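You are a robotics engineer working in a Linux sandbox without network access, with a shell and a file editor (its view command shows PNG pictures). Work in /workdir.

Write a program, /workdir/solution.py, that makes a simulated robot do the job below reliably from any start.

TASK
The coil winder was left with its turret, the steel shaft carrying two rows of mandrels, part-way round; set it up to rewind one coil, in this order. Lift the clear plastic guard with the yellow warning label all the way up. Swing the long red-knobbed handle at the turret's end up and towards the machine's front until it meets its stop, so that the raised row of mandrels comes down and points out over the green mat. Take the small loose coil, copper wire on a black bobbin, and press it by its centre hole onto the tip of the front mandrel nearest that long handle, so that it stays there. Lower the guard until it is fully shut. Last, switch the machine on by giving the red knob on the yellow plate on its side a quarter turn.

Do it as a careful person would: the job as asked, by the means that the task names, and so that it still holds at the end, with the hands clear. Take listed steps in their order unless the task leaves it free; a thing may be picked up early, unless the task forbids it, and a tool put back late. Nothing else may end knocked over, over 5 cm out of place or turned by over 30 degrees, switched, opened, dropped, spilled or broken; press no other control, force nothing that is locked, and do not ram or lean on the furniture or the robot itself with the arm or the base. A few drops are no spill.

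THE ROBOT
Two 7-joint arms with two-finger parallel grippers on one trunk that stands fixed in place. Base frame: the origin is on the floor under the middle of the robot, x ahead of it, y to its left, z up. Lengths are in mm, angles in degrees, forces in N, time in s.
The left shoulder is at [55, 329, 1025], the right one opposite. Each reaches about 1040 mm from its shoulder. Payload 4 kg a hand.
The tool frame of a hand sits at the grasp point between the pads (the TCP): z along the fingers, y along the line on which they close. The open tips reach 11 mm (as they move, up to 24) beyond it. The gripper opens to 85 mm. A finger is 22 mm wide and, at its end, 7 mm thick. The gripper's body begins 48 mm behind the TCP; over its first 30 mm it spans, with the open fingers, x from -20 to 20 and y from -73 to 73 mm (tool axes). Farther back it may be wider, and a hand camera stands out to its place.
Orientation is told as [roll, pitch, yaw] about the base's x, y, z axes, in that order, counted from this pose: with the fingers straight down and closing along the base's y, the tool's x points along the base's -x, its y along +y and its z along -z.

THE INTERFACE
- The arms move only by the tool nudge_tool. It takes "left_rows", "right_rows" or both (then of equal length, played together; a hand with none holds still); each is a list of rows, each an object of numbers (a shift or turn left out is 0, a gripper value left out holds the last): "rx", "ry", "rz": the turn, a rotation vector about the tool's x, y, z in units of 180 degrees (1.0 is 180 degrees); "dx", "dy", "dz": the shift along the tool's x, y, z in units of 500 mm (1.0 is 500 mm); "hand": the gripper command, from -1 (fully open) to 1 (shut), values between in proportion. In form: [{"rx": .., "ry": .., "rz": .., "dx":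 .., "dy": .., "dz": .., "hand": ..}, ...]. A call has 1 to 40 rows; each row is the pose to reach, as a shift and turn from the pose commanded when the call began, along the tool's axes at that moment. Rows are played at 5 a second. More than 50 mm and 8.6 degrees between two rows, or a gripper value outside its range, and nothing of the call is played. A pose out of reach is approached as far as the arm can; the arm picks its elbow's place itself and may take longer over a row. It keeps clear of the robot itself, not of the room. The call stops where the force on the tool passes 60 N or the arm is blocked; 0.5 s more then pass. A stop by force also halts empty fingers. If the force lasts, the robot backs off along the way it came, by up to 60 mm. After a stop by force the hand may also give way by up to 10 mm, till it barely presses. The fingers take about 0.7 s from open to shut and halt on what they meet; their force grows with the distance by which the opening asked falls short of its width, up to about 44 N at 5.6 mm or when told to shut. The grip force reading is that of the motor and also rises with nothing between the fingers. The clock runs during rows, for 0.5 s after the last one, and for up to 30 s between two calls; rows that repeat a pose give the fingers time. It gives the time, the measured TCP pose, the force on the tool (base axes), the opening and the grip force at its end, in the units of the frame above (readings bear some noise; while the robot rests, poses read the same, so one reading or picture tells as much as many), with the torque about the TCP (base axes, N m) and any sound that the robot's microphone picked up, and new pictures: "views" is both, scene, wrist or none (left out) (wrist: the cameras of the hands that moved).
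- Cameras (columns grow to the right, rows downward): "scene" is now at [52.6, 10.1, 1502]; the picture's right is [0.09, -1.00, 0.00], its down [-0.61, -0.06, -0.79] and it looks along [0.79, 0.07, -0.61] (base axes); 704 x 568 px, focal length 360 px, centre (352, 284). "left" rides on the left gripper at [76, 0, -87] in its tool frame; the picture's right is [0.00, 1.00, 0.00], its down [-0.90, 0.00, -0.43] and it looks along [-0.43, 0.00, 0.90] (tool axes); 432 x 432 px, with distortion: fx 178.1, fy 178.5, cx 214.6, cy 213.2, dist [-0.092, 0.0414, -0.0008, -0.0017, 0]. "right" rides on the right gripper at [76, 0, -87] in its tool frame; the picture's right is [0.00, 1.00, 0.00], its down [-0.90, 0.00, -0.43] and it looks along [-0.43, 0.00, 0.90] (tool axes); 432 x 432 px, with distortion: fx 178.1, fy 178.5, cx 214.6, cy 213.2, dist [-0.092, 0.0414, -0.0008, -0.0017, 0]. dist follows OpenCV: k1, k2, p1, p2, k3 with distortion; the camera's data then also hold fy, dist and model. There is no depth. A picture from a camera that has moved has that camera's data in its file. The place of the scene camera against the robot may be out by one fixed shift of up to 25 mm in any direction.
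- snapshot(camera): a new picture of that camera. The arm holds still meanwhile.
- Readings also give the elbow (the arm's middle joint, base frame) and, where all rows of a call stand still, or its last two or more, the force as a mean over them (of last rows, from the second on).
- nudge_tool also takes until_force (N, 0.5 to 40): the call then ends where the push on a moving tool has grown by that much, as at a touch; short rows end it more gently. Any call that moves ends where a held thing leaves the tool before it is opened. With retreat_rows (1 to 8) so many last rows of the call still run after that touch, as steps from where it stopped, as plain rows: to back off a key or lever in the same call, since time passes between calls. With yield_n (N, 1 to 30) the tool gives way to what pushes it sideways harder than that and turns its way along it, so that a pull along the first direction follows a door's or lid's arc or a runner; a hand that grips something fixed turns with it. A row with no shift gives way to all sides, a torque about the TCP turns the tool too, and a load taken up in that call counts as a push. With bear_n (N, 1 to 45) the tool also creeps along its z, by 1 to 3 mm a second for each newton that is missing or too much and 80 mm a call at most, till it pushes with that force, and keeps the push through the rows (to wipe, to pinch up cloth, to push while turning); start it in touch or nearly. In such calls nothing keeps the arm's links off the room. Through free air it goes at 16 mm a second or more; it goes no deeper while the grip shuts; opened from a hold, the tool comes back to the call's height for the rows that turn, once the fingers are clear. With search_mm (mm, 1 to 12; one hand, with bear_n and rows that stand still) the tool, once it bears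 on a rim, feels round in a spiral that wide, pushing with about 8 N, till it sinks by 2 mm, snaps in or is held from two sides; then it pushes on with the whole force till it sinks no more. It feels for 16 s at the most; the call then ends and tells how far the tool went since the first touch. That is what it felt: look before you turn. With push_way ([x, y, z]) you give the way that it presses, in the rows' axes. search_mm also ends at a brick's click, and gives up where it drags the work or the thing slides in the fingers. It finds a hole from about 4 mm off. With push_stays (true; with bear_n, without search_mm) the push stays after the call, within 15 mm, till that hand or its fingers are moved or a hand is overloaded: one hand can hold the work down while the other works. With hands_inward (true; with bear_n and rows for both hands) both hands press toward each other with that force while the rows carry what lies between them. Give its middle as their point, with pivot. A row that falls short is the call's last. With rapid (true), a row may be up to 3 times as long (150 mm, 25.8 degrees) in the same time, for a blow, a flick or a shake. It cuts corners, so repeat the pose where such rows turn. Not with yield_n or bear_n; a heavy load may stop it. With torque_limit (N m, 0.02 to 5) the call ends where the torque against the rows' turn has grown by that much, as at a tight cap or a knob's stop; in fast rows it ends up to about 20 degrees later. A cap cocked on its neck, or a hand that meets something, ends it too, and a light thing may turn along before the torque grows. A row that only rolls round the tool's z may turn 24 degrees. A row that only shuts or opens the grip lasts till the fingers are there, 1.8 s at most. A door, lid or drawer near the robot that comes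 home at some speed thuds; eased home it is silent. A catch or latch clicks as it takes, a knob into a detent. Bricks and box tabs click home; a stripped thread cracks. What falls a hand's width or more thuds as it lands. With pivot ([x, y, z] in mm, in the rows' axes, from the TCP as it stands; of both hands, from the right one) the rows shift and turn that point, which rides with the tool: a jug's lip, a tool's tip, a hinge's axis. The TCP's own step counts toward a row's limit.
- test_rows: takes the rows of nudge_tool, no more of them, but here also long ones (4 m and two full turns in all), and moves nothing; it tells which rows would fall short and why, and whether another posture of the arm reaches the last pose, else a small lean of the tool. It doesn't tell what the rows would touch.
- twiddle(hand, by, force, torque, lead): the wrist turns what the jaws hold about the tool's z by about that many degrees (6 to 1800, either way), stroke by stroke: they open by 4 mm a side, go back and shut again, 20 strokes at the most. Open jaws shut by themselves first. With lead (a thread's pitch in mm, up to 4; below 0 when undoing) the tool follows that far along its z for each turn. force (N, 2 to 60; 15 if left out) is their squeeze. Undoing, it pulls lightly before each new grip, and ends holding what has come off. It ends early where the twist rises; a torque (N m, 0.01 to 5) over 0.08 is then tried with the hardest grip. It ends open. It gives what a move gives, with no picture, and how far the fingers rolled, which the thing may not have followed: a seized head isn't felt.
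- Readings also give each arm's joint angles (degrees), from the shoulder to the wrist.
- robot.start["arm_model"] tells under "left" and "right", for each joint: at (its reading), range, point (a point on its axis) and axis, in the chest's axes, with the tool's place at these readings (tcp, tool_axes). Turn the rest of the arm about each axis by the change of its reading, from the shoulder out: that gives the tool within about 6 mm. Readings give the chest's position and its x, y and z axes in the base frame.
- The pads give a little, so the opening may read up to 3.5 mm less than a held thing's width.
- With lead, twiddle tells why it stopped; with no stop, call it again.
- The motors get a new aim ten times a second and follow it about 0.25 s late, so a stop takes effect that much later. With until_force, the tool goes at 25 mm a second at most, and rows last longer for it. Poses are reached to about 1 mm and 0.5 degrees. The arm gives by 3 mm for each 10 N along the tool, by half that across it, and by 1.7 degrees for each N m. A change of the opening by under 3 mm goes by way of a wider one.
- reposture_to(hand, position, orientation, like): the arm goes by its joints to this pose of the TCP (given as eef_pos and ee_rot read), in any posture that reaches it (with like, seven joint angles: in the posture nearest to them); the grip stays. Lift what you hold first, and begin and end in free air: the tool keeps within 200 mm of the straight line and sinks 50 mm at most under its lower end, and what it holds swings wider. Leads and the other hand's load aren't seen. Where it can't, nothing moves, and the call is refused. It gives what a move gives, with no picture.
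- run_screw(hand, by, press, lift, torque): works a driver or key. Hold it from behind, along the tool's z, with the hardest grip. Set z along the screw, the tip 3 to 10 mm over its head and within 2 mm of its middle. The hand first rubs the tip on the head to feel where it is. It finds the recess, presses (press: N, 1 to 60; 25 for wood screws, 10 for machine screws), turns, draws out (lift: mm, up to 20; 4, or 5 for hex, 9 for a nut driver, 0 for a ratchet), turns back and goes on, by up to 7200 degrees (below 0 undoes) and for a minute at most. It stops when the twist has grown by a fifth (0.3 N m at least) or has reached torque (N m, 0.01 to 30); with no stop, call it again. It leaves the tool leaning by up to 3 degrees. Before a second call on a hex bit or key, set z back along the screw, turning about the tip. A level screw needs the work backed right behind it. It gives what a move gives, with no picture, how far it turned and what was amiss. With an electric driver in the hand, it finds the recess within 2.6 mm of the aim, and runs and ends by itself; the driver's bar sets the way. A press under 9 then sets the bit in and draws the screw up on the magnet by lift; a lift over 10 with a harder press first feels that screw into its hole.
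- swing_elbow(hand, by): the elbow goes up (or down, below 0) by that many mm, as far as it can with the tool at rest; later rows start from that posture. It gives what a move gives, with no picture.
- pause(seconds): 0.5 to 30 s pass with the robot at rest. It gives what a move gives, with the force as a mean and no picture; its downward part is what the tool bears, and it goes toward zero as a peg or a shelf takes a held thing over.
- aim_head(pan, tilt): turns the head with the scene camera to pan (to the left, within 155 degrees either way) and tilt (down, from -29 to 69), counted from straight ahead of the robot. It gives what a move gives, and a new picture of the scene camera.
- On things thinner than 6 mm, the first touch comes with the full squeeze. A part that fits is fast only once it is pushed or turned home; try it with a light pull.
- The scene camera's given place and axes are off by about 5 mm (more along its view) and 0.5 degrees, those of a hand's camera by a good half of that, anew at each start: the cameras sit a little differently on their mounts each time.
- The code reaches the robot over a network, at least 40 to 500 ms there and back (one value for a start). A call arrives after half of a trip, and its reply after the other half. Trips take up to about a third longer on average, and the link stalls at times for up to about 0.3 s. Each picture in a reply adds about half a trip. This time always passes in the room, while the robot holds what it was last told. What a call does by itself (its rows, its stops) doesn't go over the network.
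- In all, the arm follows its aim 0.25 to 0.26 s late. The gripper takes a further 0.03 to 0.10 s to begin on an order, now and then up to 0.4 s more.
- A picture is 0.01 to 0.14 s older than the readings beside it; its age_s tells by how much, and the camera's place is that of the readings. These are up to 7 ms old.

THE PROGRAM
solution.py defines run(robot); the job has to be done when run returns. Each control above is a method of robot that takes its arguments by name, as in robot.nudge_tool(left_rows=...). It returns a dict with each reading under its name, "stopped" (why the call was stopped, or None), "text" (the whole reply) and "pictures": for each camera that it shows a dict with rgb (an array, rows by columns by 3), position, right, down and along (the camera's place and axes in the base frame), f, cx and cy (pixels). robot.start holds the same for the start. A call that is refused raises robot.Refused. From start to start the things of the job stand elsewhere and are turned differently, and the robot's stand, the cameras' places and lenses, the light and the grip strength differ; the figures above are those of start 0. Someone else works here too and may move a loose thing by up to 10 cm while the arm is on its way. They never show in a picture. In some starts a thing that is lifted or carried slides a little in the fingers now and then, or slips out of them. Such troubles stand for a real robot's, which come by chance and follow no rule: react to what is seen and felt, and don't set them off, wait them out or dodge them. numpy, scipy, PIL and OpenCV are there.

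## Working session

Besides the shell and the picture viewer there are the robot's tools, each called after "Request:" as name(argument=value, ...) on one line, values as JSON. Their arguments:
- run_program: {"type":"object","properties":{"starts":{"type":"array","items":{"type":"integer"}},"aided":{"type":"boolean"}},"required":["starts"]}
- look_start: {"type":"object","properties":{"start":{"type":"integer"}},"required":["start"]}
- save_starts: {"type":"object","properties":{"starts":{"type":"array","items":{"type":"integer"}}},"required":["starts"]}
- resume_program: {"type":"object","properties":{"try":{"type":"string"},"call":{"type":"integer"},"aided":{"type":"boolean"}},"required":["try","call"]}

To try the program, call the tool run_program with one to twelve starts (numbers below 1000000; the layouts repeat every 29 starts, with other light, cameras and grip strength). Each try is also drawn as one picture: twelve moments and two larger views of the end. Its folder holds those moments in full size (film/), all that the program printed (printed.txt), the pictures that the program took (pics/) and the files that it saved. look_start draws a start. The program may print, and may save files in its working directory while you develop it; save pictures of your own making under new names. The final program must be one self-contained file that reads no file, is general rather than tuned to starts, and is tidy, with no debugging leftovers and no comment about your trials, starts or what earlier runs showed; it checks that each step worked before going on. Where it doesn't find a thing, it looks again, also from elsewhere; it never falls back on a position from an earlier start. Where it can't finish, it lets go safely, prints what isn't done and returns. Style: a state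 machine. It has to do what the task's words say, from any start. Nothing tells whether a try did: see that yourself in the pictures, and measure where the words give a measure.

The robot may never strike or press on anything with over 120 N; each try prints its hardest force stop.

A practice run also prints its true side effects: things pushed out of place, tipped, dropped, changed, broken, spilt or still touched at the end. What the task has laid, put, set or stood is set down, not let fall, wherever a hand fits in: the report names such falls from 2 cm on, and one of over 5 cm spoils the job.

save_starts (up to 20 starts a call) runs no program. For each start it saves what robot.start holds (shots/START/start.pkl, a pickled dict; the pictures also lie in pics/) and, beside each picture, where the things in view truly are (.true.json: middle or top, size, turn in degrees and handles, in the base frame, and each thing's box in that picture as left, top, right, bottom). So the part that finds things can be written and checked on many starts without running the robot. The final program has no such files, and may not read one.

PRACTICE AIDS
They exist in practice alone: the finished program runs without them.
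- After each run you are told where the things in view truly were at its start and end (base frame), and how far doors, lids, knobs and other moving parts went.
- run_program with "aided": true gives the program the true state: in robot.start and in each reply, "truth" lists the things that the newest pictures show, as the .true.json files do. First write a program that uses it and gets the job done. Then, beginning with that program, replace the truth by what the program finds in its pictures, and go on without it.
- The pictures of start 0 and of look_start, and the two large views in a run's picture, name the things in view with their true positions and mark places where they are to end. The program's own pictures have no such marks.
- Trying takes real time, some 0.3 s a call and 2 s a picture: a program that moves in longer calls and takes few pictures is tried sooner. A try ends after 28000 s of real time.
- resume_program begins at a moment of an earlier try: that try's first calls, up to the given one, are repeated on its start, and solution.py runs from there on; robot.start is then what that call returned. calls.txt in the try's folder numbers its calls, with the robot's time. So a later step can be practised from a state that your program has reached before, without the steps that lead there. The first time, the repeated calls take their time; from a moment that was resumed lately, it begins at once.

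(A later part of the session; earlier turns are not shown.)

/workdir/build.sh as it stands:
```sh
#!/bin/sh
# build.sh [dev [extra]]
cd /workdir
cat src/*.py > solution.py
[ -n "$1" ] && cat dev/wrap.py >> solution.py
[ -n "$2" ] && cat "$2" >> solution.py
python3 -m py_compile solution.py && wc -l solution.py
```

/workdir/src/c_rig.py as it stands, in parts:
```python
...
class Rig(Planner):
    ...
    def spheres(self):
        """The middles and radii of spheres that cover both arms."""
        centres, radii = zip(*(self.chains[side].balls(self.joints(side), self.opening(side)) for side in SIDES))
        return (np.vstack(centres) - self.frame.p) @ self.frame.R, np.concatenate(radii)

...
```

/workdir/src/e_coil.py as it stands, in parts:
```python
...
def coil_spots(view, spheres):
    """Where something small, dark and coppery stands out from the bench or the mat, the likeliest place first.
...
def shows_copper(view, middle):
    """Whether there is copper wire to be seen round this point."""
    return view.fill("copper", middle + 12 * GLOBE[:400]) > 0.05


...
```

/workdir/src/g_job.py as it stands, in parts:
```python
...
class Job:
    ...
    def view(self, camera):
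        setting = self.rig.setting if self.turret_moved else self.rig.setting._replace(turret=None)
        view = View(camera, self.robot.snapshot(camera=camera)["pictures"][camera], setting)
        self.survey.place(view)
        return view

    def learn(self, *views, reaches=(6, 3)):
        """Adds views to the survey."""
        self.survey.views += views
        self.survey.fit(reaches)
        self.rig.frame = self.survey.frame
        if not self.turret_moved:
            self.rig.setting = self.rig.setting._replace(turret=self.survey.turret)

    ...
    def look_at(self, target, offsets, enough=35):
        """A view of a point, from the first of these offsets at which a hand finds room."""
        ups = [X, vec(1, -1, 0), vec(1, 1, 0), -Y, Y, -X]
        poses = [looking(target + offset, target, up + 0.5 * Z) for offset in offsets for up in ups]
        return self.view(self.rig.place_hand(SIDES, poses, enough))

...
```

```bash
cd /workdir; cat src/e_coil.py src/f_ways.py
```

```text
# ---------------------------------------------------------------- seeing the coil
# The coil's own z runs through its hole towards the end with the metal band, its x along that band.

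def in_sight(point, eye, setting, spheres=None):
    """Whether neither the machine nor the spheres, given as middles and radii, stand between a point and a camera."""
    sight = np.linspace(point, eye - 50 * unit(eye - point), 200)
    free = spheres is None or np.all(cdist(sight, spheres[0]) > spheres[1] + 6)
    return free and room_distance(sight, setting).min() > 0


def coil_spots(view, spheres):
    """Where something small, dark and coppery stands out from the bench or the mat, the likeliest place first.

    `spheres` are the middles and radii of what the robot itself hides.
    """
    step, spots = 2.0, []
    radius = np.hypot(*np.mgrid[-16:17, -16:17]) * step
    disc, ring = (np.float32(mask / mask.sum()) for mask in (radius < 12, (radius > 22) & (radius < 32)))
    for x0, x1, y0, y1, level in ((BENCH[0] + 12, 300, -240, BENCH[3] - 15, BENCH_Z), (MAT[0] + 5, 280, 70, MAT[3], MAT_Z)):
        xs, ys = np.mgrid[x0 - 40:x1 + 40:step, y0 - 40:y1 + 40:step]
        points = np.stack([xs, ys, np.full_like(xs, level + 11)], -1)
        pixels = view.project(points)
        rgb, seen = sample(view.rgb, pixels) + 8, view.shows(pixels)
        light, green = rgb.sum(-1), sample(view.tint("green"), pixels) > 1
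        surface = seen & (green if level == MAT_Z else (rgb[..., 0] > 1.2 * rgb[..., 2]) & (light > 120))
        if surface.sum() < 200:
            continue
        usual = np.median(rgb[surface], axis=0)
        nearby = np.minimum(3.0 * cv2.medianBlur(np.uint8(np.minimum(light / 3, 255)), 33), usual.sum())
        hue = np.linalg.norm(rgb / light[..., None] - usual / usual.sum(), axis=-1)
        copper = sample(np.clip(2 * view.tint("copper") - 1.5, 0, 1), pixels)
        strange = (hue - 0.02) / 0.05 * (light < 1.15 * usual.sum()) * ~(green & (level == MAT_Z))
        odd = np.float32(np.clip(np.maximum.reduce([(0.8 - light / nearby) / 0.3, strange, copper]), 0, 1))
        score = cv2.filter2D(odd, -1, disc - ring) + np.clip(2 * cv2.filter2D(copper, -1, disc - ring), 0, 0.4)
        score *= seen & (cv2.filter2D(np.float32(surface), -1, ring) > 0.4) & (xs > x0) & (xs < x1) & (ys > y0) & (ys < y1)
        for peak in zip(*np.nonzero((score > 0.5) & (score == ndimage.maximum_filter(score, 15)))):
            if in_sight(points[peak] + 8 * Z, view.pose.p, view.setting, spheres):
                spots.append((score[peak], points[peak] - 11 * Z))
    return [spot for _, spot in sorted(spots, key=lambda pair: -pair[0])]


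def slab(half_x, half_y, radius, *levels):
    """The corners of a rounded rectangle at each of the levels."""
    angles = np.radians(np.add.outer([0, 90, 180, 270], np.linspace(0, 90, 4))).ravel()
    signs = np.repeat([(1, 1), (-1, 1), (-1, -1), (1, -1)], 4, axis=0)
    rim = signs * [half_x - radius, half_y - radius] + radius * np.column_stack([np.cos(angles), np.sin(angles)])
    return np.vstack([np.insert(rim, 2, level, axis=1) for level in levels])


FLANGE, WINDING = slab(12.75, 11.4, 8.4, 8.6, 9.6), slab(8.8, 8.5, 6, -8.6, 8.6)
BAND, HOLE = corners((-12, 12, -5.35, 5.35, 9.6, 9.6)), corners((-3.75, 3.75, -3.75, 3.75, 9.6, 9.6))


def unexplained(shares, colours):
    """What is left of the pixels' colours when each row of `shares` is painted in the colour that suits best."""
    return (colours - shares.T @ np.linalg.solve(shares @ shares.T + 1e-2 * np.eye(len(shares)), shares @ colours)).ravel()


class Patch:
    """The pixels of a view round the coil, to be compared with a drawing of it.

    With a `hand` (its pose and opening), only what is seen between the fingers counts.
    """

    def __init__(self, view, middle, hand=None):
        self.view = view
        centre = view.project(middle)
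        self.scale = view.focal[0] / np.linalg.norm(middle - view.pose.p)
        span = int(23 * self.scale) + 1
        offsets = np.mgrid[-span:span + 1, -span:span + 1].reshape(2, -1).T
        pixels = np.round(centre) + offsets[np.hypot(*offsets.T) <= span]
        pixels = pixels[view.shows(pixels)]
        if hand and len(pixels):
            tool, opening = hand
            places = view.pose.p + view.rays(pixels) * np.linalg.norm(LENS)
            pixels = pixels[np.abs((places - tool.p) @ tool.R[:, 1]) < opening / 2 - 1.5]
        if len(pixels) < 60:
            raise Trouble("the coil is out of sight")
        self.pixels = np.float32(pixels)
        rgb = view.rgb[pixels[:, 1].astype(int), pixels[:, 0].astype(int)]
        ground = unit(np.median(rgb[np.hypot(*(pixels - centre).T) > 0.75 * span], axis=0) + 1)
        colours = rgb - 0.6 * np.outer(rgb @ ground, ground)
        slope = (pixels - pixels.mean(0)).T / (20 * self.scale)
        self.shading = np.vstack([np.ones(len(pixels)), slope, slope ** 2])
        self.colours = colours / (np.linalg.norm(unexplained(self.shading, colours)) + 1e-9)

    def outside(self, solid):
        """How far each pixel lies outside the outline of a convex solid."""
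        rim = cv2.convexHull(np.float32(self.view.project(solid)))[:, 0]
        sides = np.roll(rim, -1, axis=0) - rim
        outward = np.float32(unit(sides[:, ::-1] * [1, -1] + 1e-9))
        return (outward @ self.pixels.T - np.sum(outward * rim, 1)[:, None]).max(0)

    def misfit(self, coil):
        """What a drawing of the coil leaves unexplained, on a scale on which bare ground leaves 1."""
        height = (self.view.pose.p - coil.p) @ coil.R[:, 2]
        near = vec(1, 1, np.sign(height))
        parts = [HOLE * near] * int(abs(height) > 12) + [BAND] * int(height > 12) + [FLANGE * near, WINDING, -FLANGE * near]
        gaps = np.array([self.outside(coil.p + part @ coil.R.T) for part in parts])
        cover = 0.5 - 0.5 * np.tanh(gaps / 0.9)
        bare = np.cumprod(1 - cover, 0)
        shadow = np.exp(-np.maximum(gaps.min(0), 0) / (5 * self.scale))
        shares = np.vstack([cover[:1], cover[1:] * bare[:-1], bare[-1] * shadow, bare[-1] * self.shading])
        return unexplained(shares, self.colours)

    def refine(self, guess, shifts, turns):
        """The pose near `guess` that fits best, and its misfit.

        The coil is free to move along the `shifts` and about the `turns`, by about as much as each is long.
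        """
        def moved(values):
            twist = Rotation.from_rotvec(values[len(shifts):] @ np.array(turns), degrees=True).as_matrix()
            return Pose(guess.p + values[:len(shifts)] @ np.array(shifts), twist @ guess.R)

        def residuals(values):
            return np.concatenate([self.misfit(moved(values - 1)), 0.05 * (values - 1)])

        result = least_squares(residuals, np.ones(len(shifts) + len(turns)), diff_step=0.01, x_scale=0.1, max_nfev=15)
        return moved(result.x - 1), 2 * result.cost

    def fit(self, guesses, offsets, shifts, turns):
        """The best fit of all, when each of the guesses is tried at each of the offsets."""
        def cost(coil):
            return np.sum(self.misfit(coil) ** 2)

        starts = [min((shifted(guess, offset) for offset in offsets), key=cost) for guess in guesses]
        return min((self.refine(start, shifts, turns) for start in sorted(starts, key=cost)[:8]), key=lambda fit: fit[1])


NEARBY = np.array([vec(x, y, 0) for x in range(-6, 7, 3) for y in range(-6, 7, 3)])
ON_A_LEVEL = ([15 * X, 15 * Y], [40 * Z])


def resting_coil(view, spot):
    """The pose of a coil that stands or lies near `spot` on a level surface, and the misfit."""
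    attitudes = [turn(Z, bearing) @ R for R, period in ((np.eye(3), 180), (turn(X, 180), 180), (turn(X, 90), 360),
                                                        (turn(Y, 90), 360)) for bearing in range(0, period, 20)]
    for spread in (2, 1):
        guesses = [Pose(spot + Z * (np.abs(R[2]) @ COIL) / 2, R) for R in attitudes]
        coil, misfit = Patch(view, spot + 11 * Z).fit(guesses, spread * NEARBY, *ON_A_LEVEL)
        spot = vec(*coil.p[:2], spot[2])
    return coil, misfit


def shows_copper(view, middle):
    """Whether there is copper wire to be seen round this point."""
    return view.fill("copper", middle + 12 * GLOBE[:400]) > 0.05


def held_coil(view, tool, opening, guess):
    """The pose of a coil between the fingers, where it may have slid from `guess`, and the misfit."""
    closing = tool.R[:, 1]
    across = unit(np.cross(closing, guess.p - view.pose.p))
    toward = np.cross(across, closing)
    offsets = [s * across for s in range(-10, 11, 2)]
    return Patch(view, guess.p, (tool, opening)).fit([guess], offsets, [15 * across, 3 * toward, 1.5 * closing],
                                                     [3 * closing, 15 * toward])


# ---------------------------------------------------------------- ways to take hold

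class Stroke:
    """A way for one hand to hold a part of the machine and swing it about an axis along X."""

    def __init__(self, side, pose_at, exit_at, opening, width, holding):
        self.side, self.pose_at, self.exit_at = side, pose_at, exit_at
        self.opening, self.width, self.holding = opening, width, holding

    def arc(self, start, end, step):
        return [self.pose_at(angle) for angle in np.linspace(start, end, int(abs(end - start) / step) + 2)]

    def move(self, start, end, setting_at):
        work = self.arc(start, end, 7)
        settings = [setting_at(angle) for angle in np.linspace(start, end, len(work))]
        return Move(self.side, self.exit_at(start)[::-1], work, self.exit_at(end), self.opening, self.holding, settings)

    def angle(self, tool):
        """The angle of the part when the hand has this pose."""
        def distance(angle):
            pose = self.pose_at(angle)
            return np.sum((pose.p - tool.p) ** 2) + 100 * np.sum((pose.R - tool.R) ** 2)

        near = min(range(-20, 190, 5), key=distance)
        return minimize_scalar(distance, bounds=(near - 5, near + 5), method="bounded").x


def guard_stroke(side, dip):
    """The guard's bow, pinched from its near end."""
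    R = axes(turn(Y, dip) @ X, -Z)

    def pose_at(angle):
        return backed(Pose(swung(BOW, HINGE, angle), turn(X, angle) @ R), 7)

    def exit_at(angle):
        free = backed(pose_at(angle), 40)
        return [free, shifted(free, vec(-110, 0, 0) + turn(X, angle) @ vec(0, 25, 30))]

    return Stroke(side, pose_at, exit_at, opening=28, width=10, holding="bow")


def turret_stroke(side, closing, pointing):
    """The handle's ball. The fingers' `closing` line turns with it, and they point as near to `pointing` as they can."""
    def pose_at(angle):
        y, z, x = np.roll(axes(turn(X, angle) @ closing, pointing).T, 1, axis=0)
        return backed(Pose(swung(BALL, SHAFT, angle), np.column_stack([x, y, z])), 5)

    return Stroke(side, pose_at, lambda angle: [backed(pose_at(angle), 70)], opening=58, width=34, holding="ball")


def switch_stroke(side, toward, lean, flip):
    """The switch's blade, by its faces or its ends; the fingers lean from its axis by `lean`, `toward` that way."""
    cos, sin = np.cos(np.radians(lean)), np.sin(np.radians(lean))
    R = axes(cos * X + sin * toward, flip * (cos * toward - sin * X))
    by_ends = abs(toward[2]) > 0.5
    middle = SWITCH - X * (9 * cos + PAD_HALF_WIDTH * sin)

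    def pose_at(angle):
        return backed(Pose(middle, turn(X, angle) @ R), FINGERTIP - 9 + (0 if by_ends else 2))

    def exit_at(angle):
        return [shifted(backed(pose_at(angle), 35), -25 * X)]

    return Stroke(side, pose_at, exit_at, opening=48 if by_ends else 30, width=30 if by_ends else 8, holding="switch")


def guard_strokes():
    return [guard_stroke(side, dip) for side in ("right", "left") for dip in (38, 42, 34)]


def turret_strokes():
    return [turret_stroke(side, flip * closing, pointing) for side in SIDES for closing in (vec(0.5, 1, 0.13), vec(0, 1, 0.13))
            for pointing in (vec(1, 0, -0.6), vec(1, -0.3, -1), vec(1, -0.6, -0.3)) for flip in (1, -1)]


def switch_strokes():
    return [switch_stroke(side, toward, lean, flip) for lean in (0, 25, 45, 55, 61, 65, 68) for side in SIDES
            for toward in (-Y, -Z, Y, Z)[:4 if lean else 2] for flip in (1, -1)]


def is_upright(coil):
    return abs(coil.R[2, 2]) > 0.5


def heading(coil):
    """A level direction square to the coil's sides; if the coil lies, along its hole."""
    return unit(np.cross(coil.R[:, int(abs(coil.R[2, 0]) > 0.5)], Z))


class Grasp(namedtuple("Grasp", "side bearing tilt")):
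    """A way to pinch the coil: the fingers point at a `bearing` from its heading, tilted from the vertical."""

    OPENING = 44.0

    def frame(self, coil):
        """The level direction in which the fingers point, and the direction in which the coil goes onto the pin."""
        ahead = turn(Z, self.bearing) @ heading(coil)
        return ahead, -Z if is_upright(coil) else ahead

    def pose(self, coil):
        """The tool's pose: the pads lie across the trailing flange and end just above the surface."""
        ahead, lead = self.frame(coil)
        cos, sin = np.cos(np.radians(self.tilt)), np.sin(np.radians(self.tilt))
        R = axes(sin * ahead - cos * Z, cos * ahead + sin * Z)
        aim = coil.p - 9 * lead + (0 if lead[2] < -0.5 else 5) * Z
        floor = coil.p[2] - np.abs(coil.R[2]) @ COIL / 2
        return backed(Pose(aim, R), FINGERTIP - (aim[2] - floor - 1.8 - PAD_HALF_WIDTH * sin) / cos)

    def way_in(self, coil):
        above = shifted(self.pose(coil), 12 * Z)
        return [backed(above, 70), above]


def grasps(coil, tilts, askew=False):
    """The ways to pinch a resting coil, square to its sides or askew, those that point along X first."""
    to_x = -np.degrees(np.arctan2(*heading(coil)[1::-1]))
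    bearings = to_x + vec(0, -15, 15, -30, 30) if askew else range(0, 360, 90 if is_upright(coil) else 180)
    found = [Grasp(side, bearing, tilt) for side in SIDES for tilt in tilts for bearing in bearings]
    return sorted(found, key=lambda grasp: (grasp.side, tilts.index(grasp.tilt) * 0.3 - grasp.frame(coil)[0][0]))


def in_hand(tool, coil):
    """The coil's pose in the tool's frame."""
    return Pose((coil.p - tool.p) @ tool.R, tool.R.T @ coil.R)


def in_room(tool, held):
    return Pose(tool.p + tool.R @ held.p, tool.R @ held.R)


def at_pin(held, attitude, gap):
    """The tool's pose that holds the coil in this attitude, `gap` mm in front of the pin's tip."""
    R = attitude @ held.R.T
    return Pose(PIN_TIP + Y * (COIL[2] / 2 + gap) - R @ held.p, R)


class Delivery(namedtuple("Delivery", "grasp roll")):
    """A way to take the coil from where it rests to the pin; `roll` is where the fingers' closing line ends up."""

    def attitude(self, coil):
        lead, closing = self.grasp.frame(coil)[1], self.grasp.pose(coil).R[:, 1]
        return np.round(axes(-Y, self.roll) @ axes(lead, closing).T @ coil.R)

    def move(self, coil):
        tool, way_in = self.grasp.pose(coil), self.grasp.way_in(coil)
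        near, seated = (at_pin(in_hand(tool, coil), self.attitude(coil), gap) for gap in (30, -COIL[2]))
        lifted = shifted(way_in[0], Z * np.clip(850 - way_in[0].p[2], 0, 60))
        work = [tool, *way_in[::-1], lifted, shifted(near, vec(-30, 50, 0)), near]
        return Move(self.grasp.side, way_in, work, [seated], Grasp.OPENING, "coil")


class Shift(namedtuple("Shift", "grasp place")):
    """A way to take the coil to a roomier place on the bench, turned so that the fingers point along X."""

    def move(self, coil):
        tool, way_in = self.grasp.pose(coil), self.grasp.way_in(coil)
        spin = axes(Z, X) @ axes(Z, self.grasp.frame(coil)[0]).T
        there = Pose(vec(*self.place, BENCH_Z + np.abs(coil.R[2]) @ COIL / 2), spin @ coil.R)
        way_out = self.grasp.way_in(there)
        level = shifted(way_out[0], Z * (way_in[0].p[2] - way_out[0].p[2]))
        work = [tool, *way_in[::-1], level, *way_out]
        return Move(self.grasp.side, way_in, work, [self.grasp.pose(there), *way_out[::-1]], Grasp.OPENING, "coil")


def deliveries(coil):
    return [Delivery(grasp, roll) for grasp in grasps(coil, (45, 35, 55)) for roll in (Z, -Z, X, -X)]


def shifts(coil):
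    return [Shift(grasp, place) for askew in (False, True) for grasp in grasps(coil, (45, 60, 25, 0), askew)
            for place in ((-300, 330), (-330, 280))]
```

```bash
cd /workdir; cat src/g_job.py; cat dev/wrap.py; cat lg.sh
```

```text
# ---------------------------------------------------------------- the job

ROOM = {"guard": 7, "turret": 30, "switch": 15, "coil": 14}
"""The gap in mm that is enough for the hand that works on each part."""
SLACK = {"guard": 6, "turret": 5, "switch": 20}
"""How far in degrees a part may seem to be from its stop in a picture."""
HOME = 14.0
"""From how many mm on the pin the coil counts as pressed on."""


class State(Enum):
    FIND_MACHINE = "finding the machine"
    SIZE_UP = "measuring where the machine stands"
    RAISE_GUARD = "lifting the guard"
    SWING_TURRET = "swinging the turret to its stop"
    FIND_COIL = "finding the coil"
    TAKE_COIL = "taking the coil"
    PRESS_COIL = "pressing the coil onto the mandrel"
    CHECK_COIL = "making sure that the coil is home"
    SHUT_GUARD = "shutting the guard"
    SWITCH_ON = "switching the machine on"
    LOOK_OVER = "checking the result"
    DONE = "done"


class Job:
    """The state machine. Each state's method checks its own result and returns the next state."""

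    TRIES = {State.TAKE_COIL: 10, State.PRESS_COIL: 5}
    AFTER_TROUBLE = dict.fromkeys((State.TAKE_COIL, State.PRESS_COIL, State.CHECK_COIL), State.FIND_COIL)
    GOOD_FIT = 0.45

    def __init__(self, robot):
        self.robot, self.rig, self.survey = robot, Rig(robot), Survey()
        self.turret_moved, self.shifted = False, 0
        self.coil = self.carry = self.attitude = self.held = None

    def run(self):
        state, failures = State.FIND_MACHINE, Counter()
        while state is not State.DONE:
            try:
                state = getattr(self, state.name.lower())()
            except (Trouble, self.robot.Refused) as trouble:
                print(f"Trouble with {state.value}: {trouble}")
                failures[state] += 1
                if failures[state] >= self.TRIES.get(state, 4):
                    return self.give_up(state)
                state = self.AFTER_TROUBLE.get(state, state)
        print("Done: the turret is at its stop, the coil on its mandrel, the guard shut and the machine on.")

    def give_up(self, state):
        """Sets down what is held, takes the arms out of the way and tells what is left."""
        if state is not State.FIND_MACHINE:
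            for step in (self.put_back, *(partial(self.rig.park, side) for side in SIDES)):
                with suppress(Trouble, self.robot.Refused):
                    step()
        left = list(State)[list(State).index(state):-1]
        print("Not done: " + "; ".join(step.value for step in left) + ".")

    # Looking

    def view(self, camera):
        setting = self.rig.setting if self.turret_moved else self.rig.setting._replace(turret=None)
        view = View(camera, self.robot.snapshot(camera=camera)["pictures"][camera], setting)
        self.survey.place(view)
        return view

    def learn(self, *views, reaches=(6, 3)):
        """Adds views to the survey."""
        self.survey.views += views
        self.survey.fit(reaches)
        self.rig.frame = self.survey.frame
        if not self.turret_moved:
            self.rig.setting = self.rig.setting._replace(turret=self.survey.turret)

    def stand_back(self):
        """Takes both arms out of the way, and gives the view from the head."""
        for side in SIDES[::-1]:
            self.rig.park(side)
        return self.view("scene")

    def look_at(self, target, offsets, enough=35):
        """A view of a point, from the first of these offsets at which a hand finds room."""
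        ups = [X, vec(1, -1, 0), vec(1, 1, 0), -Y, Y, -X]
        poses = [looking(target + offset, target, up + 0.5 * Z) for offset in offsets for up in ups]
        return self.view(self.rig.place_hand(SIDES, poses, enough))

    def angle_of(self, part, views):
        """Reads the angle of the guard, the turret or the switch from views, and from close by if they fail."""
        angle = gauge(views, part)
        if angle is None:
            middle = SCALES[part][1].mean((0, 1))
            closer = self.look_at(middle, [vec(-260, 120, 160), vec(-300, 0, 80), vec(-160, 60, 280)])
            angle = gauge([closer, self.stand_back()], part)
        if angle is None:
            raise Trouble(f"the {part} is not to be seen")
        return angle

    # The machine

    def find_machine(self):
        pan, tilt = self.rig.state["head pan, tilt"]
        for aim in ((pan, tilt), (0, 40), (-45, 40), (45, 40), (-90, 40), (90, 40)):
            if aim != (pan, tilt):
                self.rig.call("aim_head", pan=aim[0], tilt=aim[1])
            scene = self.view("scene")
            if self.survey.search(scene):
                self.survey.views = []
                self.learn(scene, reaches=(30, 15, 6))
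                self.learn(*(self.view(side) for side in SIDES), reaches=(35, 25, 15, 8, 4, 3))
                if sum(count >= 12 for count in self.survey.seen.values()) >= 3:
                    return State.SIZE_UP
        raise Trouble("the machine is not to be seen")

    def size_up(self):
        ball = swung(BALL, SHAFT, self.rig.setting.turret)
        for offset in (vec(-130, 90, 150), vec(-40, 160, 170), vec(-170, 0, 110)):
            self.learn(self.look_at(ball + vec(40, 0, -20), [offset, 1.3 * offset]), reaches=(10, 5, 3))
            if self.survey.doubt[:2].max() < 1.6:
                return State.RAISE_GUARD
        raise Trouble("the pictures don't agree well enough")

    def setting_with(self, part, angle):
        return self.rig.setting._replace(**{part: angle}) if part in Setting._fields else self.rig.setting

    def drive(self, stroke, start, end, sign):
        """Swings a held part home, nudges it on until it goes no farther, and eases off."""
        rig, side, nudge = self.rig, stroke.side, 3.0
        slow = end - sign * min(12, abs(end - start))
        stopped = rig.follow(side, stroke.arc(start, slow, 3.7)[1:] + stroke.arc(slow, end, 0.7)[1:])
        aim, angle = end, stroke.angle(rig.pose(side))
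        for _ in range(7):
            if stopped or np.linalg.norm(rig.force(side)) > 32 or abs(rig.torque(side)[0]) > 0.7:
                break
            stopped = rig.follow(side, stroke.arc(aim, aim + sign * nudge, 0.7)[1:], start=stroke.pose_at(aim))
            aim, before, angle = aim + sign * nudge, angle, stroke.angle(rig.pose(side))
            if sign * (angle - before) < nudge / 4 or sign * (angle - end) > 2 * nudge:
                break
        if stopped:
            raise Trouble(f"the {stroke.holding} was not brought home: {stopped}")
        rig.follow(side, [rig.pose(side)], step=5, angle=2, start=stroke.pose_at(aim))

    def let_go(self, part, stroke):
        """Opens the hand and draws it back, and notes where the part is then; a guard left halfway is lowered first."""
        rig, side = self.rig, stroke.side
        angle = stroke.angle(rig.pose(side))
        if part == "guard" and abs(rig.opening(side) - stroke.width) < 4 and 10 < angle < GUARD_SWING - 15:
            rig.follow(side, stroke.arc(angle, 0, 2))
            angle = stroke.angle(rig.pose(side))
        rig.grip(side, stroke.opening)
        hold = stroke.pose_at(angle).p
        out = np.linalg.norm(rig.pose(side).p - hold)
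        rig.follow(side, [pose for pose in stroke.exit_at(angle) if np.linalg.norm(pose.p - hold) > out], step=12)
        close = self.view(side)
        seen = gauge([close, self.view("scene")], part)
        rig.setting = self.setting_with(part, angle if seen is None else seen)
        return close

    def swing(self, part, strokes, start, end):
        """Takes hold of a part, swings it against its stop at `end`, lets go and checks that it stays there."""
        rig, sign = self.rig, 1 if end > 0 else -1
        start = end - sign * max(sign * (end - start), 0)
        stroke = rig.begin(strokes, lambda way: way.move(start, end, partial(self.setting_with, part)), ROOM[part])
        self.learn(self.view(stroke.side))
        try:
            rig.glide(stroke.side, stroke.exit_at(start)[::-1] + [stroke.pose_at(start)], step=12, rest=3)
            if abs(rig.grip(stroke.side, 0) - stroke.width) > 4:
                raise Trouble(f"the fingers missed the {stroke.holding}")
            self.turret_moved |= part == "turret"
            self.drive(stroke, start, end, sign)
        finally:
            close = self.let_go(part, stroke)
            seen = self.angle_of(part, [close, self.stand_back()])
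            rig.setting = self.setting_with(part, seen)
        if abs(seen - end) > SLACK[part]:
            raise Trouble(f"the {part} is at {seen:.0f} degrees")
        rig.setting = self.setting_with(part, end)
        close.setting = rig.setting if self.turret_moved else rig.setting._replace(turret=None)
        self.learn(close)

    def raise_guard(self):
        self.swing("guard", guard_strokes(), self.rig.setting.guard, GUARD_SWING)
        return State.SWING_TURRET

    def swing_turret(self):
        self.swing("turret", turret_strokes(), self.rig.setting.turret, 0.0)
        return State.FIND_COIL

    def shut_guard(self):
        self.swing("guard", guard_strokes(), self.rig.setting.guard, 0.0)
        return State.SWITCH_ON

    def switch_on(self):
        start = self.angle_of("switch", [self.stand_back()])
        self.swing("switch", switch_strokes(), 0.0 if start < SLACK["switch"] else start, 90.0)
        return State.LOOK_OVER

    def look_over(self):
        scene = self.stand_back()
        for part, angle in (("guard", 0), ("turret", 0), ("switch", 90)):
            if abs(self.angle_of(part, [scene]) - angle) > SLACK[part]:
                raise Trouble(f"the {part} has moved")
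        if self.coil_depth() is None:
            raise Trouble("the coil is not on its mandrel")
        self.stand_back()
        return State.DONE

    # Finding the coil

    def overviews(self):
        yield self.stand_back()
        for target in (vec(-300, 250, BENCH_Z), vec(-150, 170, MAT_Z), vec(-150, 420, BENCH_Z), vec(-370, -60, BENCH_Z)):
            try:
                yield self.look_at(target, [vec(-200, 140, 260), vec(-260, 40, 260), vec(-120, 120, 320)])
            except Trouble:
                continue

    def inspect(self, spot):
        """Looks at a spot aslant, and again where the coil turns out to be; tells whether it was found."""
        bearings = [180, 140, 100, 215]
        for _ in range(3):
            offsets = [turn(Z, bearing) @ vec(size, 0, 0.9 * size) for size in (170, 215) for bearing in bearings]
            offsets = [offset for offset in offsets if in_sight(spot + 19 * Z, spot + offset, self.rig.setting)]
            view = self.look_at(spot, offsets, enough=25)
            self.learn(view)
            spots = [near for near in coil_spots(view, self.rig.spheres())
                     if np.linalg.norm(near - spot) < 170 and shows_copper(view, near + 10 * Z)]
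            if spots and np.linalg.norm(spots[0] - spot) > 45:
                spot = spots[0]
                continue
            if spots:
                self.coil, misfit = resting_coil(view, spots[0])
                if misfit < self.GOOD_FIT:
                    return True
            bearings = bearings[2:] + bearings[:2]
            if bearings[0] == 180:
                break
        return False

    def find_coil(self):
        self.put_back()
        for view in self.overviews():
            if view.camera == "scene" and gauge([view], "coil") is not None:
                return State.CHECK_COIL
            for spot in coil_spots(view, self.rig.spheres())[:2]:
                with suppress(Trouble):
                    if self.inspect(spot):
                        return State.TAKE_COIL
        raise Trouble("the coil is not to be seen")

    # Carrying the coil

    def track(self, side):
        """Makes sure that the coil is still where it was seen, and takes its pose from this closer view."""
        patch = Patch(self.view(side), self.coil.p, (self.rig.pose(side), self.rig.opening(side)))
        coil, misfit = patch.fit([self.coil], NEARBY, *ON_A_LEVEL)
        if misfit > self.GOOD_FIT or np.linalg.norm(coil.p - self.coil.p) > 7:
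            raise Trouble("the coil is no longer where it was")
        self.coil = coil

    def pick(self, way):
        """Pinches the coil; gives the move that it is to make."""
        rig, grasp, side = self.rig, way.grasp, way.grasp.side
        self.track(side)
        try:
            rig.glide(side, grasp.way_in(self.coil), step=12)
            self.track(side)
            rig.glide(side, grasp.way_in(self.coil)[1:], rest=1)
            rig.glide(side, [grasp.pose(self.coil)], step=4)
            if not self.is_coil(rig.grip(side, 0)):
                raise Trouble("the fingers missed the coil")
        except Trouble:
            rig.grip(side, Grasp.OPENING)
            rig.follow(side, grasp.way_in(self.coil)[::-1], step=12)
            raise
        tool, move = rig.pose(side), way.move(self.coil)
        self.held = in_hand(tool, self.coil)
        self.held.p[1] = 0
        self.carry = move._replace(work=move.work[:1])
        return move

    @staticmethod
    def is_coil(opening):
        return COIL[1] - 3.5 < opening < COIL[0] + 3

    def check_grip(self):
        if not self.is_coil(self.rig.opening(self.carry.side)):
            self.held = None
            raise Trouble("the coil slipped out of the fingers")

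    def see_grip(self):
        """Measures how the coil sits in the fingers."""
        side = self.carry.side
        view, tool = self.view(side), self.rig.pose(side)
        coil, _ = held_coil(view, tool, self.rig.opening(side), in_room(tool, self.held))
        self.held = in_hand(tool, coil)

    def take_along(self, poses):
        """Carries the coil through poses, and notes them as the way back."""
        for pose in poses:
            try:
                self.rig.glide(self.carry.side, [pose], step=16, rest=1)
            finally:
                self.check_grip()
            self.carry.work.append(pose)

    def set_down(self, rest):
        """Lowers the coil from just above until it rests, lets go and draws back."""
        rig, side, above = self.rig, self.carry.side, shifted(rest, 12 * Z)
        rig.follow(side, [above, shifted(rest, -2 * Z)], step=2, until_force=4)
        rig.grip(side, Grasp.OPENING)
        self.held = None
        rig.follow(side, [above, backed(above, 70)], step=12)

    def put_back(self):
        """Returns a coil that is held to where it was taken from."""
        if self.held is not None:
            rest, *way = self.carry.work
            self.rig.follow(self.carry.side, way[::-1], step=16)
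            self.set_down(rest)

    def take_coil(self):
        ways = deliveries(self.coil) + (shifts(self.coil) if self.shifted < 3 else [])
        way = self.rig.begin(ways, lambda way: way.move(self.coil), ROOM["coil"])
        move = self.pick(way)
        if isinstance(way, Shift):
            self.shifted += 1
            self.take_along(move.work[1:])
            self.set_down(move.way_out[0])
            return State.FIND_COIL
        self.attitude = way.attitude(self.coil)
        self.take_along(move.work[1:3])
        self.see_grip()
        self.take_along(move.work[3:])
        return State.PRESS_COIL

    # Pressing the coil on

    def depth(self):
        """How far the held coil is on the pin, going by the hand's pose."""
        return PIN_TIP[1] + COIL[2] / 2 - in_room(self.rig.pose(self.carry.side), self.held).p[1]

    def bear(self, side, pose, force):
        """Pushes from this pose along the pin until the force is reached; the hand then eases off by itself."""
        self.rig.follow(side, [shifted(pose, -8 * Y), shifted(pose, -52 * Y)], step=1.6, angle=2, rest=0, until_force=force)

    def push(self):
        """Feels for the pin with the coil's hole and presses the coil home; tells whether it went home."""
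        rig, side = self.rig, self.carry.side
        for _ in range(2):
            rig.glide(side, [at_pin(self.held, self.attitude, 8)], step=8)
        self.bear(side, at_pin(self.held, self.attitude, 8), 4)
        self.check_grip()
        rim, way = min(self.depth(), 2), (-Y @ rig.pose(side).R).tolist()
        rig.call("nudge_tool", **{side + "_rows": [{}] * 4}, bear_n=22, push_way=way, search_mm=7)
        for force in (28, 34, 38, 40):
            self.check_grip()
            before = self.depth()
            if before < rim + 3:
                return False
            R = at_pin(self.held, self.attitude, 0).R
            self.bear(side, Pose(in_room(rig.pose(side), self.held).p - R @ self.held.p, R), force)
            if self.depth() > HOME and self.depth() - before < 1.5:
                break
        return self.depth() > HOME

    def press_coil(self):
        rig, side = self.rig, self.carry.side
        for _ in range(3):
            self.see_grip()
            try:
                if self.push():
                    rig.grip(side, Grasp.OPENING)
                    self.held = None
            finally:
                rig.follow(side, [shifted(rig.pose(side), 45 * Y)], step=5)
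            if self.held is None:
                rig.follow(side, [backed(rig.pose(side), 50)])
                return State.CHECK_COIL
            self.check_grip()
        raise Trouble("the coil does not go onto the mandrel")

    def coil_depth(self):
        """How far the coil is seen to be on the pin, or None if it is not there; in doubt, a hand looks closely."""
        depth = gauge([self.stand_back()], "coil")
        if depth is None or depth < HOME + 2:
            view = self.look_at(PIN_TIP, [vec(-210, 20, 90), vec(-220, 60, 60), vec(-170, 50, 170)], enough=25)
            self.learn(view)
            depth = gauge([view], "coil")
        return depth

    def press_home(self):
        """Presses on the coil's end with the shut fingertips."""
        rig = self.rig
        tips = [backed(Pose(PIN_TIP, axes(pointing, up)), FINGERTIP)
                for pointing in (vec(0.5, -1, -0.3), vec(1, -1, 0)) for up in (Z, -Z)]
        moves = [Move(side, [shifted(tip, 70 * Y)], [shifted(tip, 28 * Y), tip], [], 0, "coil") for side in SIDES for tip in tips]
        move = rig.begin(moves, lambda move: move, ROOM["coil"])
        rig.glide(move.side, move.work[:1], step=8)
        rig.follow(move.side, [shifted(move.work[1], -35 * Y)], step=1.6, rest=0, until_force=32)
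        rig.follow(move.side, move.way_in, step=8)

    def check_coil(self):
        depth = self.coil_depth()
        if depth is not None and depth < HOME:
            self.press_home()
            depth = self.coil_depth()
        if depth is None or depth < HOME:
            raise Trouble("the coil is not fast on the mandrel")
        return State.SHUT_GUARD


def run(robot):
    Job(robot).run()


# ---- DEV WRAPPER
import pickle, time as _time, traceback as _tb
_LOG, _TEXT, _REP = [], [], []
def _log(*a):
    _LOG.append(" ".join(str(x) for x in a))
def _r(v, n=1):
    return np.round(np.asarray(v, float), n).tolist()
class _Spy:
    def __init__(s, robot):
        s._r = robot; s.start = robot.start; s.Refused = robot.Refused; s.n = 0; s.job = None; s.t = 0; s.pics = []; s.quiet = None
    def __getattr__(s, name):
        def f(**kw):
            s.n += 1
            try:
                r = getattr(s._r, name)(**kw)
            except s._r.Refused as e:
                _log(s.n, name, "REFUSED", str(e)[:300], _r(kw.get("like", []), 0))
                raise
            _TEXT.append(f"--- {s.n} {name} {str(kw)[:200]}\n{r.get('text', '')}")
            side = kw.get("hand") or ("left" if "left_rows" in kw else "right" if "right_rows" in kw else None)
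            rig = s.job.rig
            line = f"{s.n} t{r.get('time', 0):.0f} {name} {side or kw.get('camera', '')}"
            if side and side + "_eef_pos" in r:
                old = rig.state; rig.state = r
                p = rig.pose(side)
                rows = kw.get(side + "_rows")
                line += f" rows{len(rows) if rows else ''} p{_r(p.p)} z{_r(p.R[:, 2], 2)} F{_r(rig.force(side))} T{_r(np.array(r[side + '_wrist_torque']) @ rig.frame.R, 2)} w{r[side + '_width']}"
                line += " " + str({k: v for k, v in kw.items() if k in ("until_force", "bear_n", "search_mm", "torque_limit")} or "")
                rig.state = old
            if r.get("stopped"): line += " STOP " + str(r["stopped"]).split("): ")[-1][:40]
            for l in r.get("text", "").splitlines():
                if not l.startswith("stopped") and any(k in l.lower() for k in ("sound", "heard", "felt", "short", "sank", "search", "reach")): line += " | " + l[:200]
            if r.get("truth") and name != "reposture_to" and name != "snapshot":
                T = r["truth"]; T = T["things"] if isinstance(T, dict) else T
                for t in T:
                    if t["name"] in ("clear winder guard", "turret handle", "main switch"): line += f" {t['name'].split()[-1]}={t['now']}"
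                    if "reject" in t["name"]: line += f" coil={_r((np.array(t['centre']) - rig.frame.p) @ rig.frame.R)},{t.get('yaw')},{t.get('tilt')}"
            for cam, pic in (r.get("pictures") or {}).items():
                s.pics.append((s.n, cam, pic, tuple(rig.setting), rig.frame, {'survey': s.job.survey.values.copy(), 'joints': {k: rig.joints(k) for k in SIDES}, 'widths': {k: rig.opening(k) for k in SIDES}, 'tools': {k: tuple(rig.pose(k)) for k in SIDES}, 'held': s.job.held and tuple(s.job.held), 'coil': s.job.coil and tuple(s.job.coil)} | {k: v for k, v in r.items() if k not in ("pictures", "text")}))
            _log(line) if s.quiet is None else s.quiet.append(line)
            return r
        return f
def _trace(cls, name, show):
    f = getattr(cls, name) if not isinstance(cls, dict) else cls[name]
    def g(*a, **k):
        t = _time.process_time()
        try:
            out = f(*a, **k)
        except Trouble as e:
            _log(f"  !! {name}: {e}"); raise
        _log(f"  >> {name} ({_time.process_time() - t:.1f}s)", show(out, *a, **k))
        return out
    if isinstance(cls, dict): cls[name] = g
    else: setattr(cls, name, g)
def _pose(p): return f"{_r(p.p)} x{_r(p.R[:, 0], 2)} z{_r(p.R[:, 2], 2)}"
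_gauge = gauge
for _s in State:
    if _s is not State.DONE: _trace(Job, _s.name.lower(), lambda o, *a: f"======== -> {o.name}")
_trace(Job, "learn", lambda o, j, *a, **k: f"{_r(j.survey.values[:4], 2)} doubt {_r(j.survey.doubt[:4], 2)} seen {[(v.camera[0], n, int(c)) for (v, n), c in j.survey.seen.items() if v in a]}")
_trace(Job, "depth", lambda o, j: f"{o:.1f}")
_trace(Job, "see_grip", lambda o, j: _pose(j.held))
_trace(Job, "track", lambda o, j, s: _pose(j.coil))
_trace(Patch, "fit", lambda o, *a: _pose(o[0]) + f" misfit {o[1]:.2f}")
_trace(globals(), "coil_spots", lambda o, *a: _r(o[:4], 0))
_trace(Rig, "begin", lambda o, rig, ways, *a, **k: f"{type(o).__name__} #{[w is o for w in ways].index(True)} {getattr(o, 'side', '')} {o if isinstance(o, (Delivery, Shift)) else ''} merit {rig.merit:.1f} {'park' if (len(a) > 2 and a[2]) else ''}")
_trace(globals(), "gauge", lambda o, views, part: f"{part} {o if o is None else round(o, 1)} {[v.camera[0] for v in views]} each {[(lambda x: x if x is None else round(float(x), 1))(_gauge([v], part)) for v in views]}")
_MERIT = {}
_rate = Rig.rate
def _rate2(rig, move):
    out = _rate(rig, move); rig.merit = out[0]; _MERIT[id(move)] = out[0]; return out
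Rig.rate = _rate2
_travel = Rig.travel
def _travel2(rig, move, wanted, goals):
    rig.merit = _MERIT[id(move)]; rig.robot.quiet = []; rig.routes = 0; t = _time.process_time(); least = np.array([999., 999.])
    try:
        out = _travel(rig, move, wanted, goals)
    finally:
        lines, rig.robot.quiet = rig.robot.quiet, None
        for l in lines:
            if "STOP" in l or "|" in l: _log(l)
    gap, ease = rig.rehearse(move, rig.joints(move.side)[None])
    _log(f"{rig.robot.n} t{rig.state['time']:.0f} travel {move.side} {'ok' if out else 'FAILED'} calls {len(lines)} routes {rig.routes} cpu {_time.process_time() - t:.0f} wanted {wanted:.0f} gap {gap[0]:.0f} ease {ease[0]:.0f} p{_r(rig.pose(move.side).p, 0)} q{_r(rig.joints(move.side), 0)}")
    return out
Rig.travel = _travel2
_route = Rig.route
def _route2(rig, *a):
    rig.routes += 1; return _route(rig, *a)
Rig.route = _route2
_follow = Rig.follow
def _follow2(rig, side, poses, *a, **k):
    q0 = rig.joints(side); here = rig.pose(side)
    out = _follow(rig, side, poses, *a, **k)
    if rig.robot.quiet is not None and poses:
        q = q0[None]; off = rig.chains[side].forward(q0)[0].p - rig.to_base(here).p
        for s0, s1 in zip([here] + poses, poses):
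            for w in between(s0, s1, 10, 2): q = rig.chains[side].inverse(q, shifted(rig.to_base(w), off), 2)[0]
        dq = np.abs(q[0] - rig.joints(side)).max(); miss = np.linalg.norm(rig.pose(side).p - poses[-1].p)
        _REP.append((side, q0, [tuple(rig.to_base(p)) for p in poses], rig.joints(side), q[0]))
        if dq > 8 or miss > 9: _log(f"   ?? dq {dq:.0f} miss {miss:.0f} from {_r(q0, 0)} want {_r(q[0], 0)} got {_r(rig.joints(side), 0)}")
    return out
Rig.follow = _follow2
def run(robot):
    spy = _Spy(robot); job = spy.job = Job(spy)
    try:
        _main(job, spy) if "_main" in globals() else job.run()
    except Exception:
        print(_tb.format_exc()); _log(_tb.format_exc())
    finally:
        open("log.txt", "w").write("\n".join(_LOG) + "\n")
        pickle.dump([(n, c, p, s, tuple(f), r) for n, c, p, s, f, r in spy.pics], open("pics.pkl", "wb"))
        open("texts.txt", "w").write("\n".join(_TEXT) + "\n"); pickle.dump(_REP, open("rep.pkl", "wb"))
        print("frame", _r(job.survey.values[:4], 2), "calls", spy.n, "cpu", round(_time.process_time()))
#!/bin/sh
# lg.sh run : log without snapshots
grep -vE "^[0-9]+ t[0-9]+ snapshot|>> depth|>> track|>> begin.* park$|>> learn" /workdir/runs/$1/log.txt | sed -E 's/nudge_tool //; s/ switch=0.0//; s/ z\[[^]]*\]//; s/np.float64//g; s/\.0([],])/\1/g; s/, /,/g; s/the force on the tool changed by as much/force/' | cut -c1-${2:-200}
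```

```bash
cd /workdir; python3 - <<'E'
import re
p='src/g_job.py'; s=open(p).read()
s=s.replace("""            view = self.look_at(spot, offsets, enough=25)
            self.learn(view)
            spots = [near for near in coil_spots(view, self.rig.spheres())
                     if np.linalg.norm(near - spot) < 170 and shows_copper(view, near + 10 * Z)]
""","""            view = self.look_at(spot, offsets, enough=25)
            spots = [near for near in self.spots(view) if np.linalg.norm(near - spot) < 170]
""")
s=s.replace("""            for spot in coil_spots(view, self.rig.spheres())[:2]:
""","""            for spot in self.spots(view)[:2]:
""")
s=s.replace("""    def inspect(self, spot):
""","""    def spots(self, view):
        \"\"\"Where the coil may be; a hand's camera is near enough to have to show its copper.\"\"\"
        found = coil_spots(view, self.rig.spheres())
        return [spot for spot in found if view.camera == "scene" or shows_copper(view, spot + 10 * Z)]

    def inspect(self, spot):
""")
open(p,'w').write(s)
E
./build.sh dev; ls runs | tail -20
```

```text
1630 solution.py
009_start0
010_start0
011_start0
012_start0
013_start1
013_start10
013_start11
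013_start13
013_start15
013_start2
013_start5
014_start13
014_start5
015_start2
016_start0
016_start13
017_start1
017_start10
017_start14
017_start5
```

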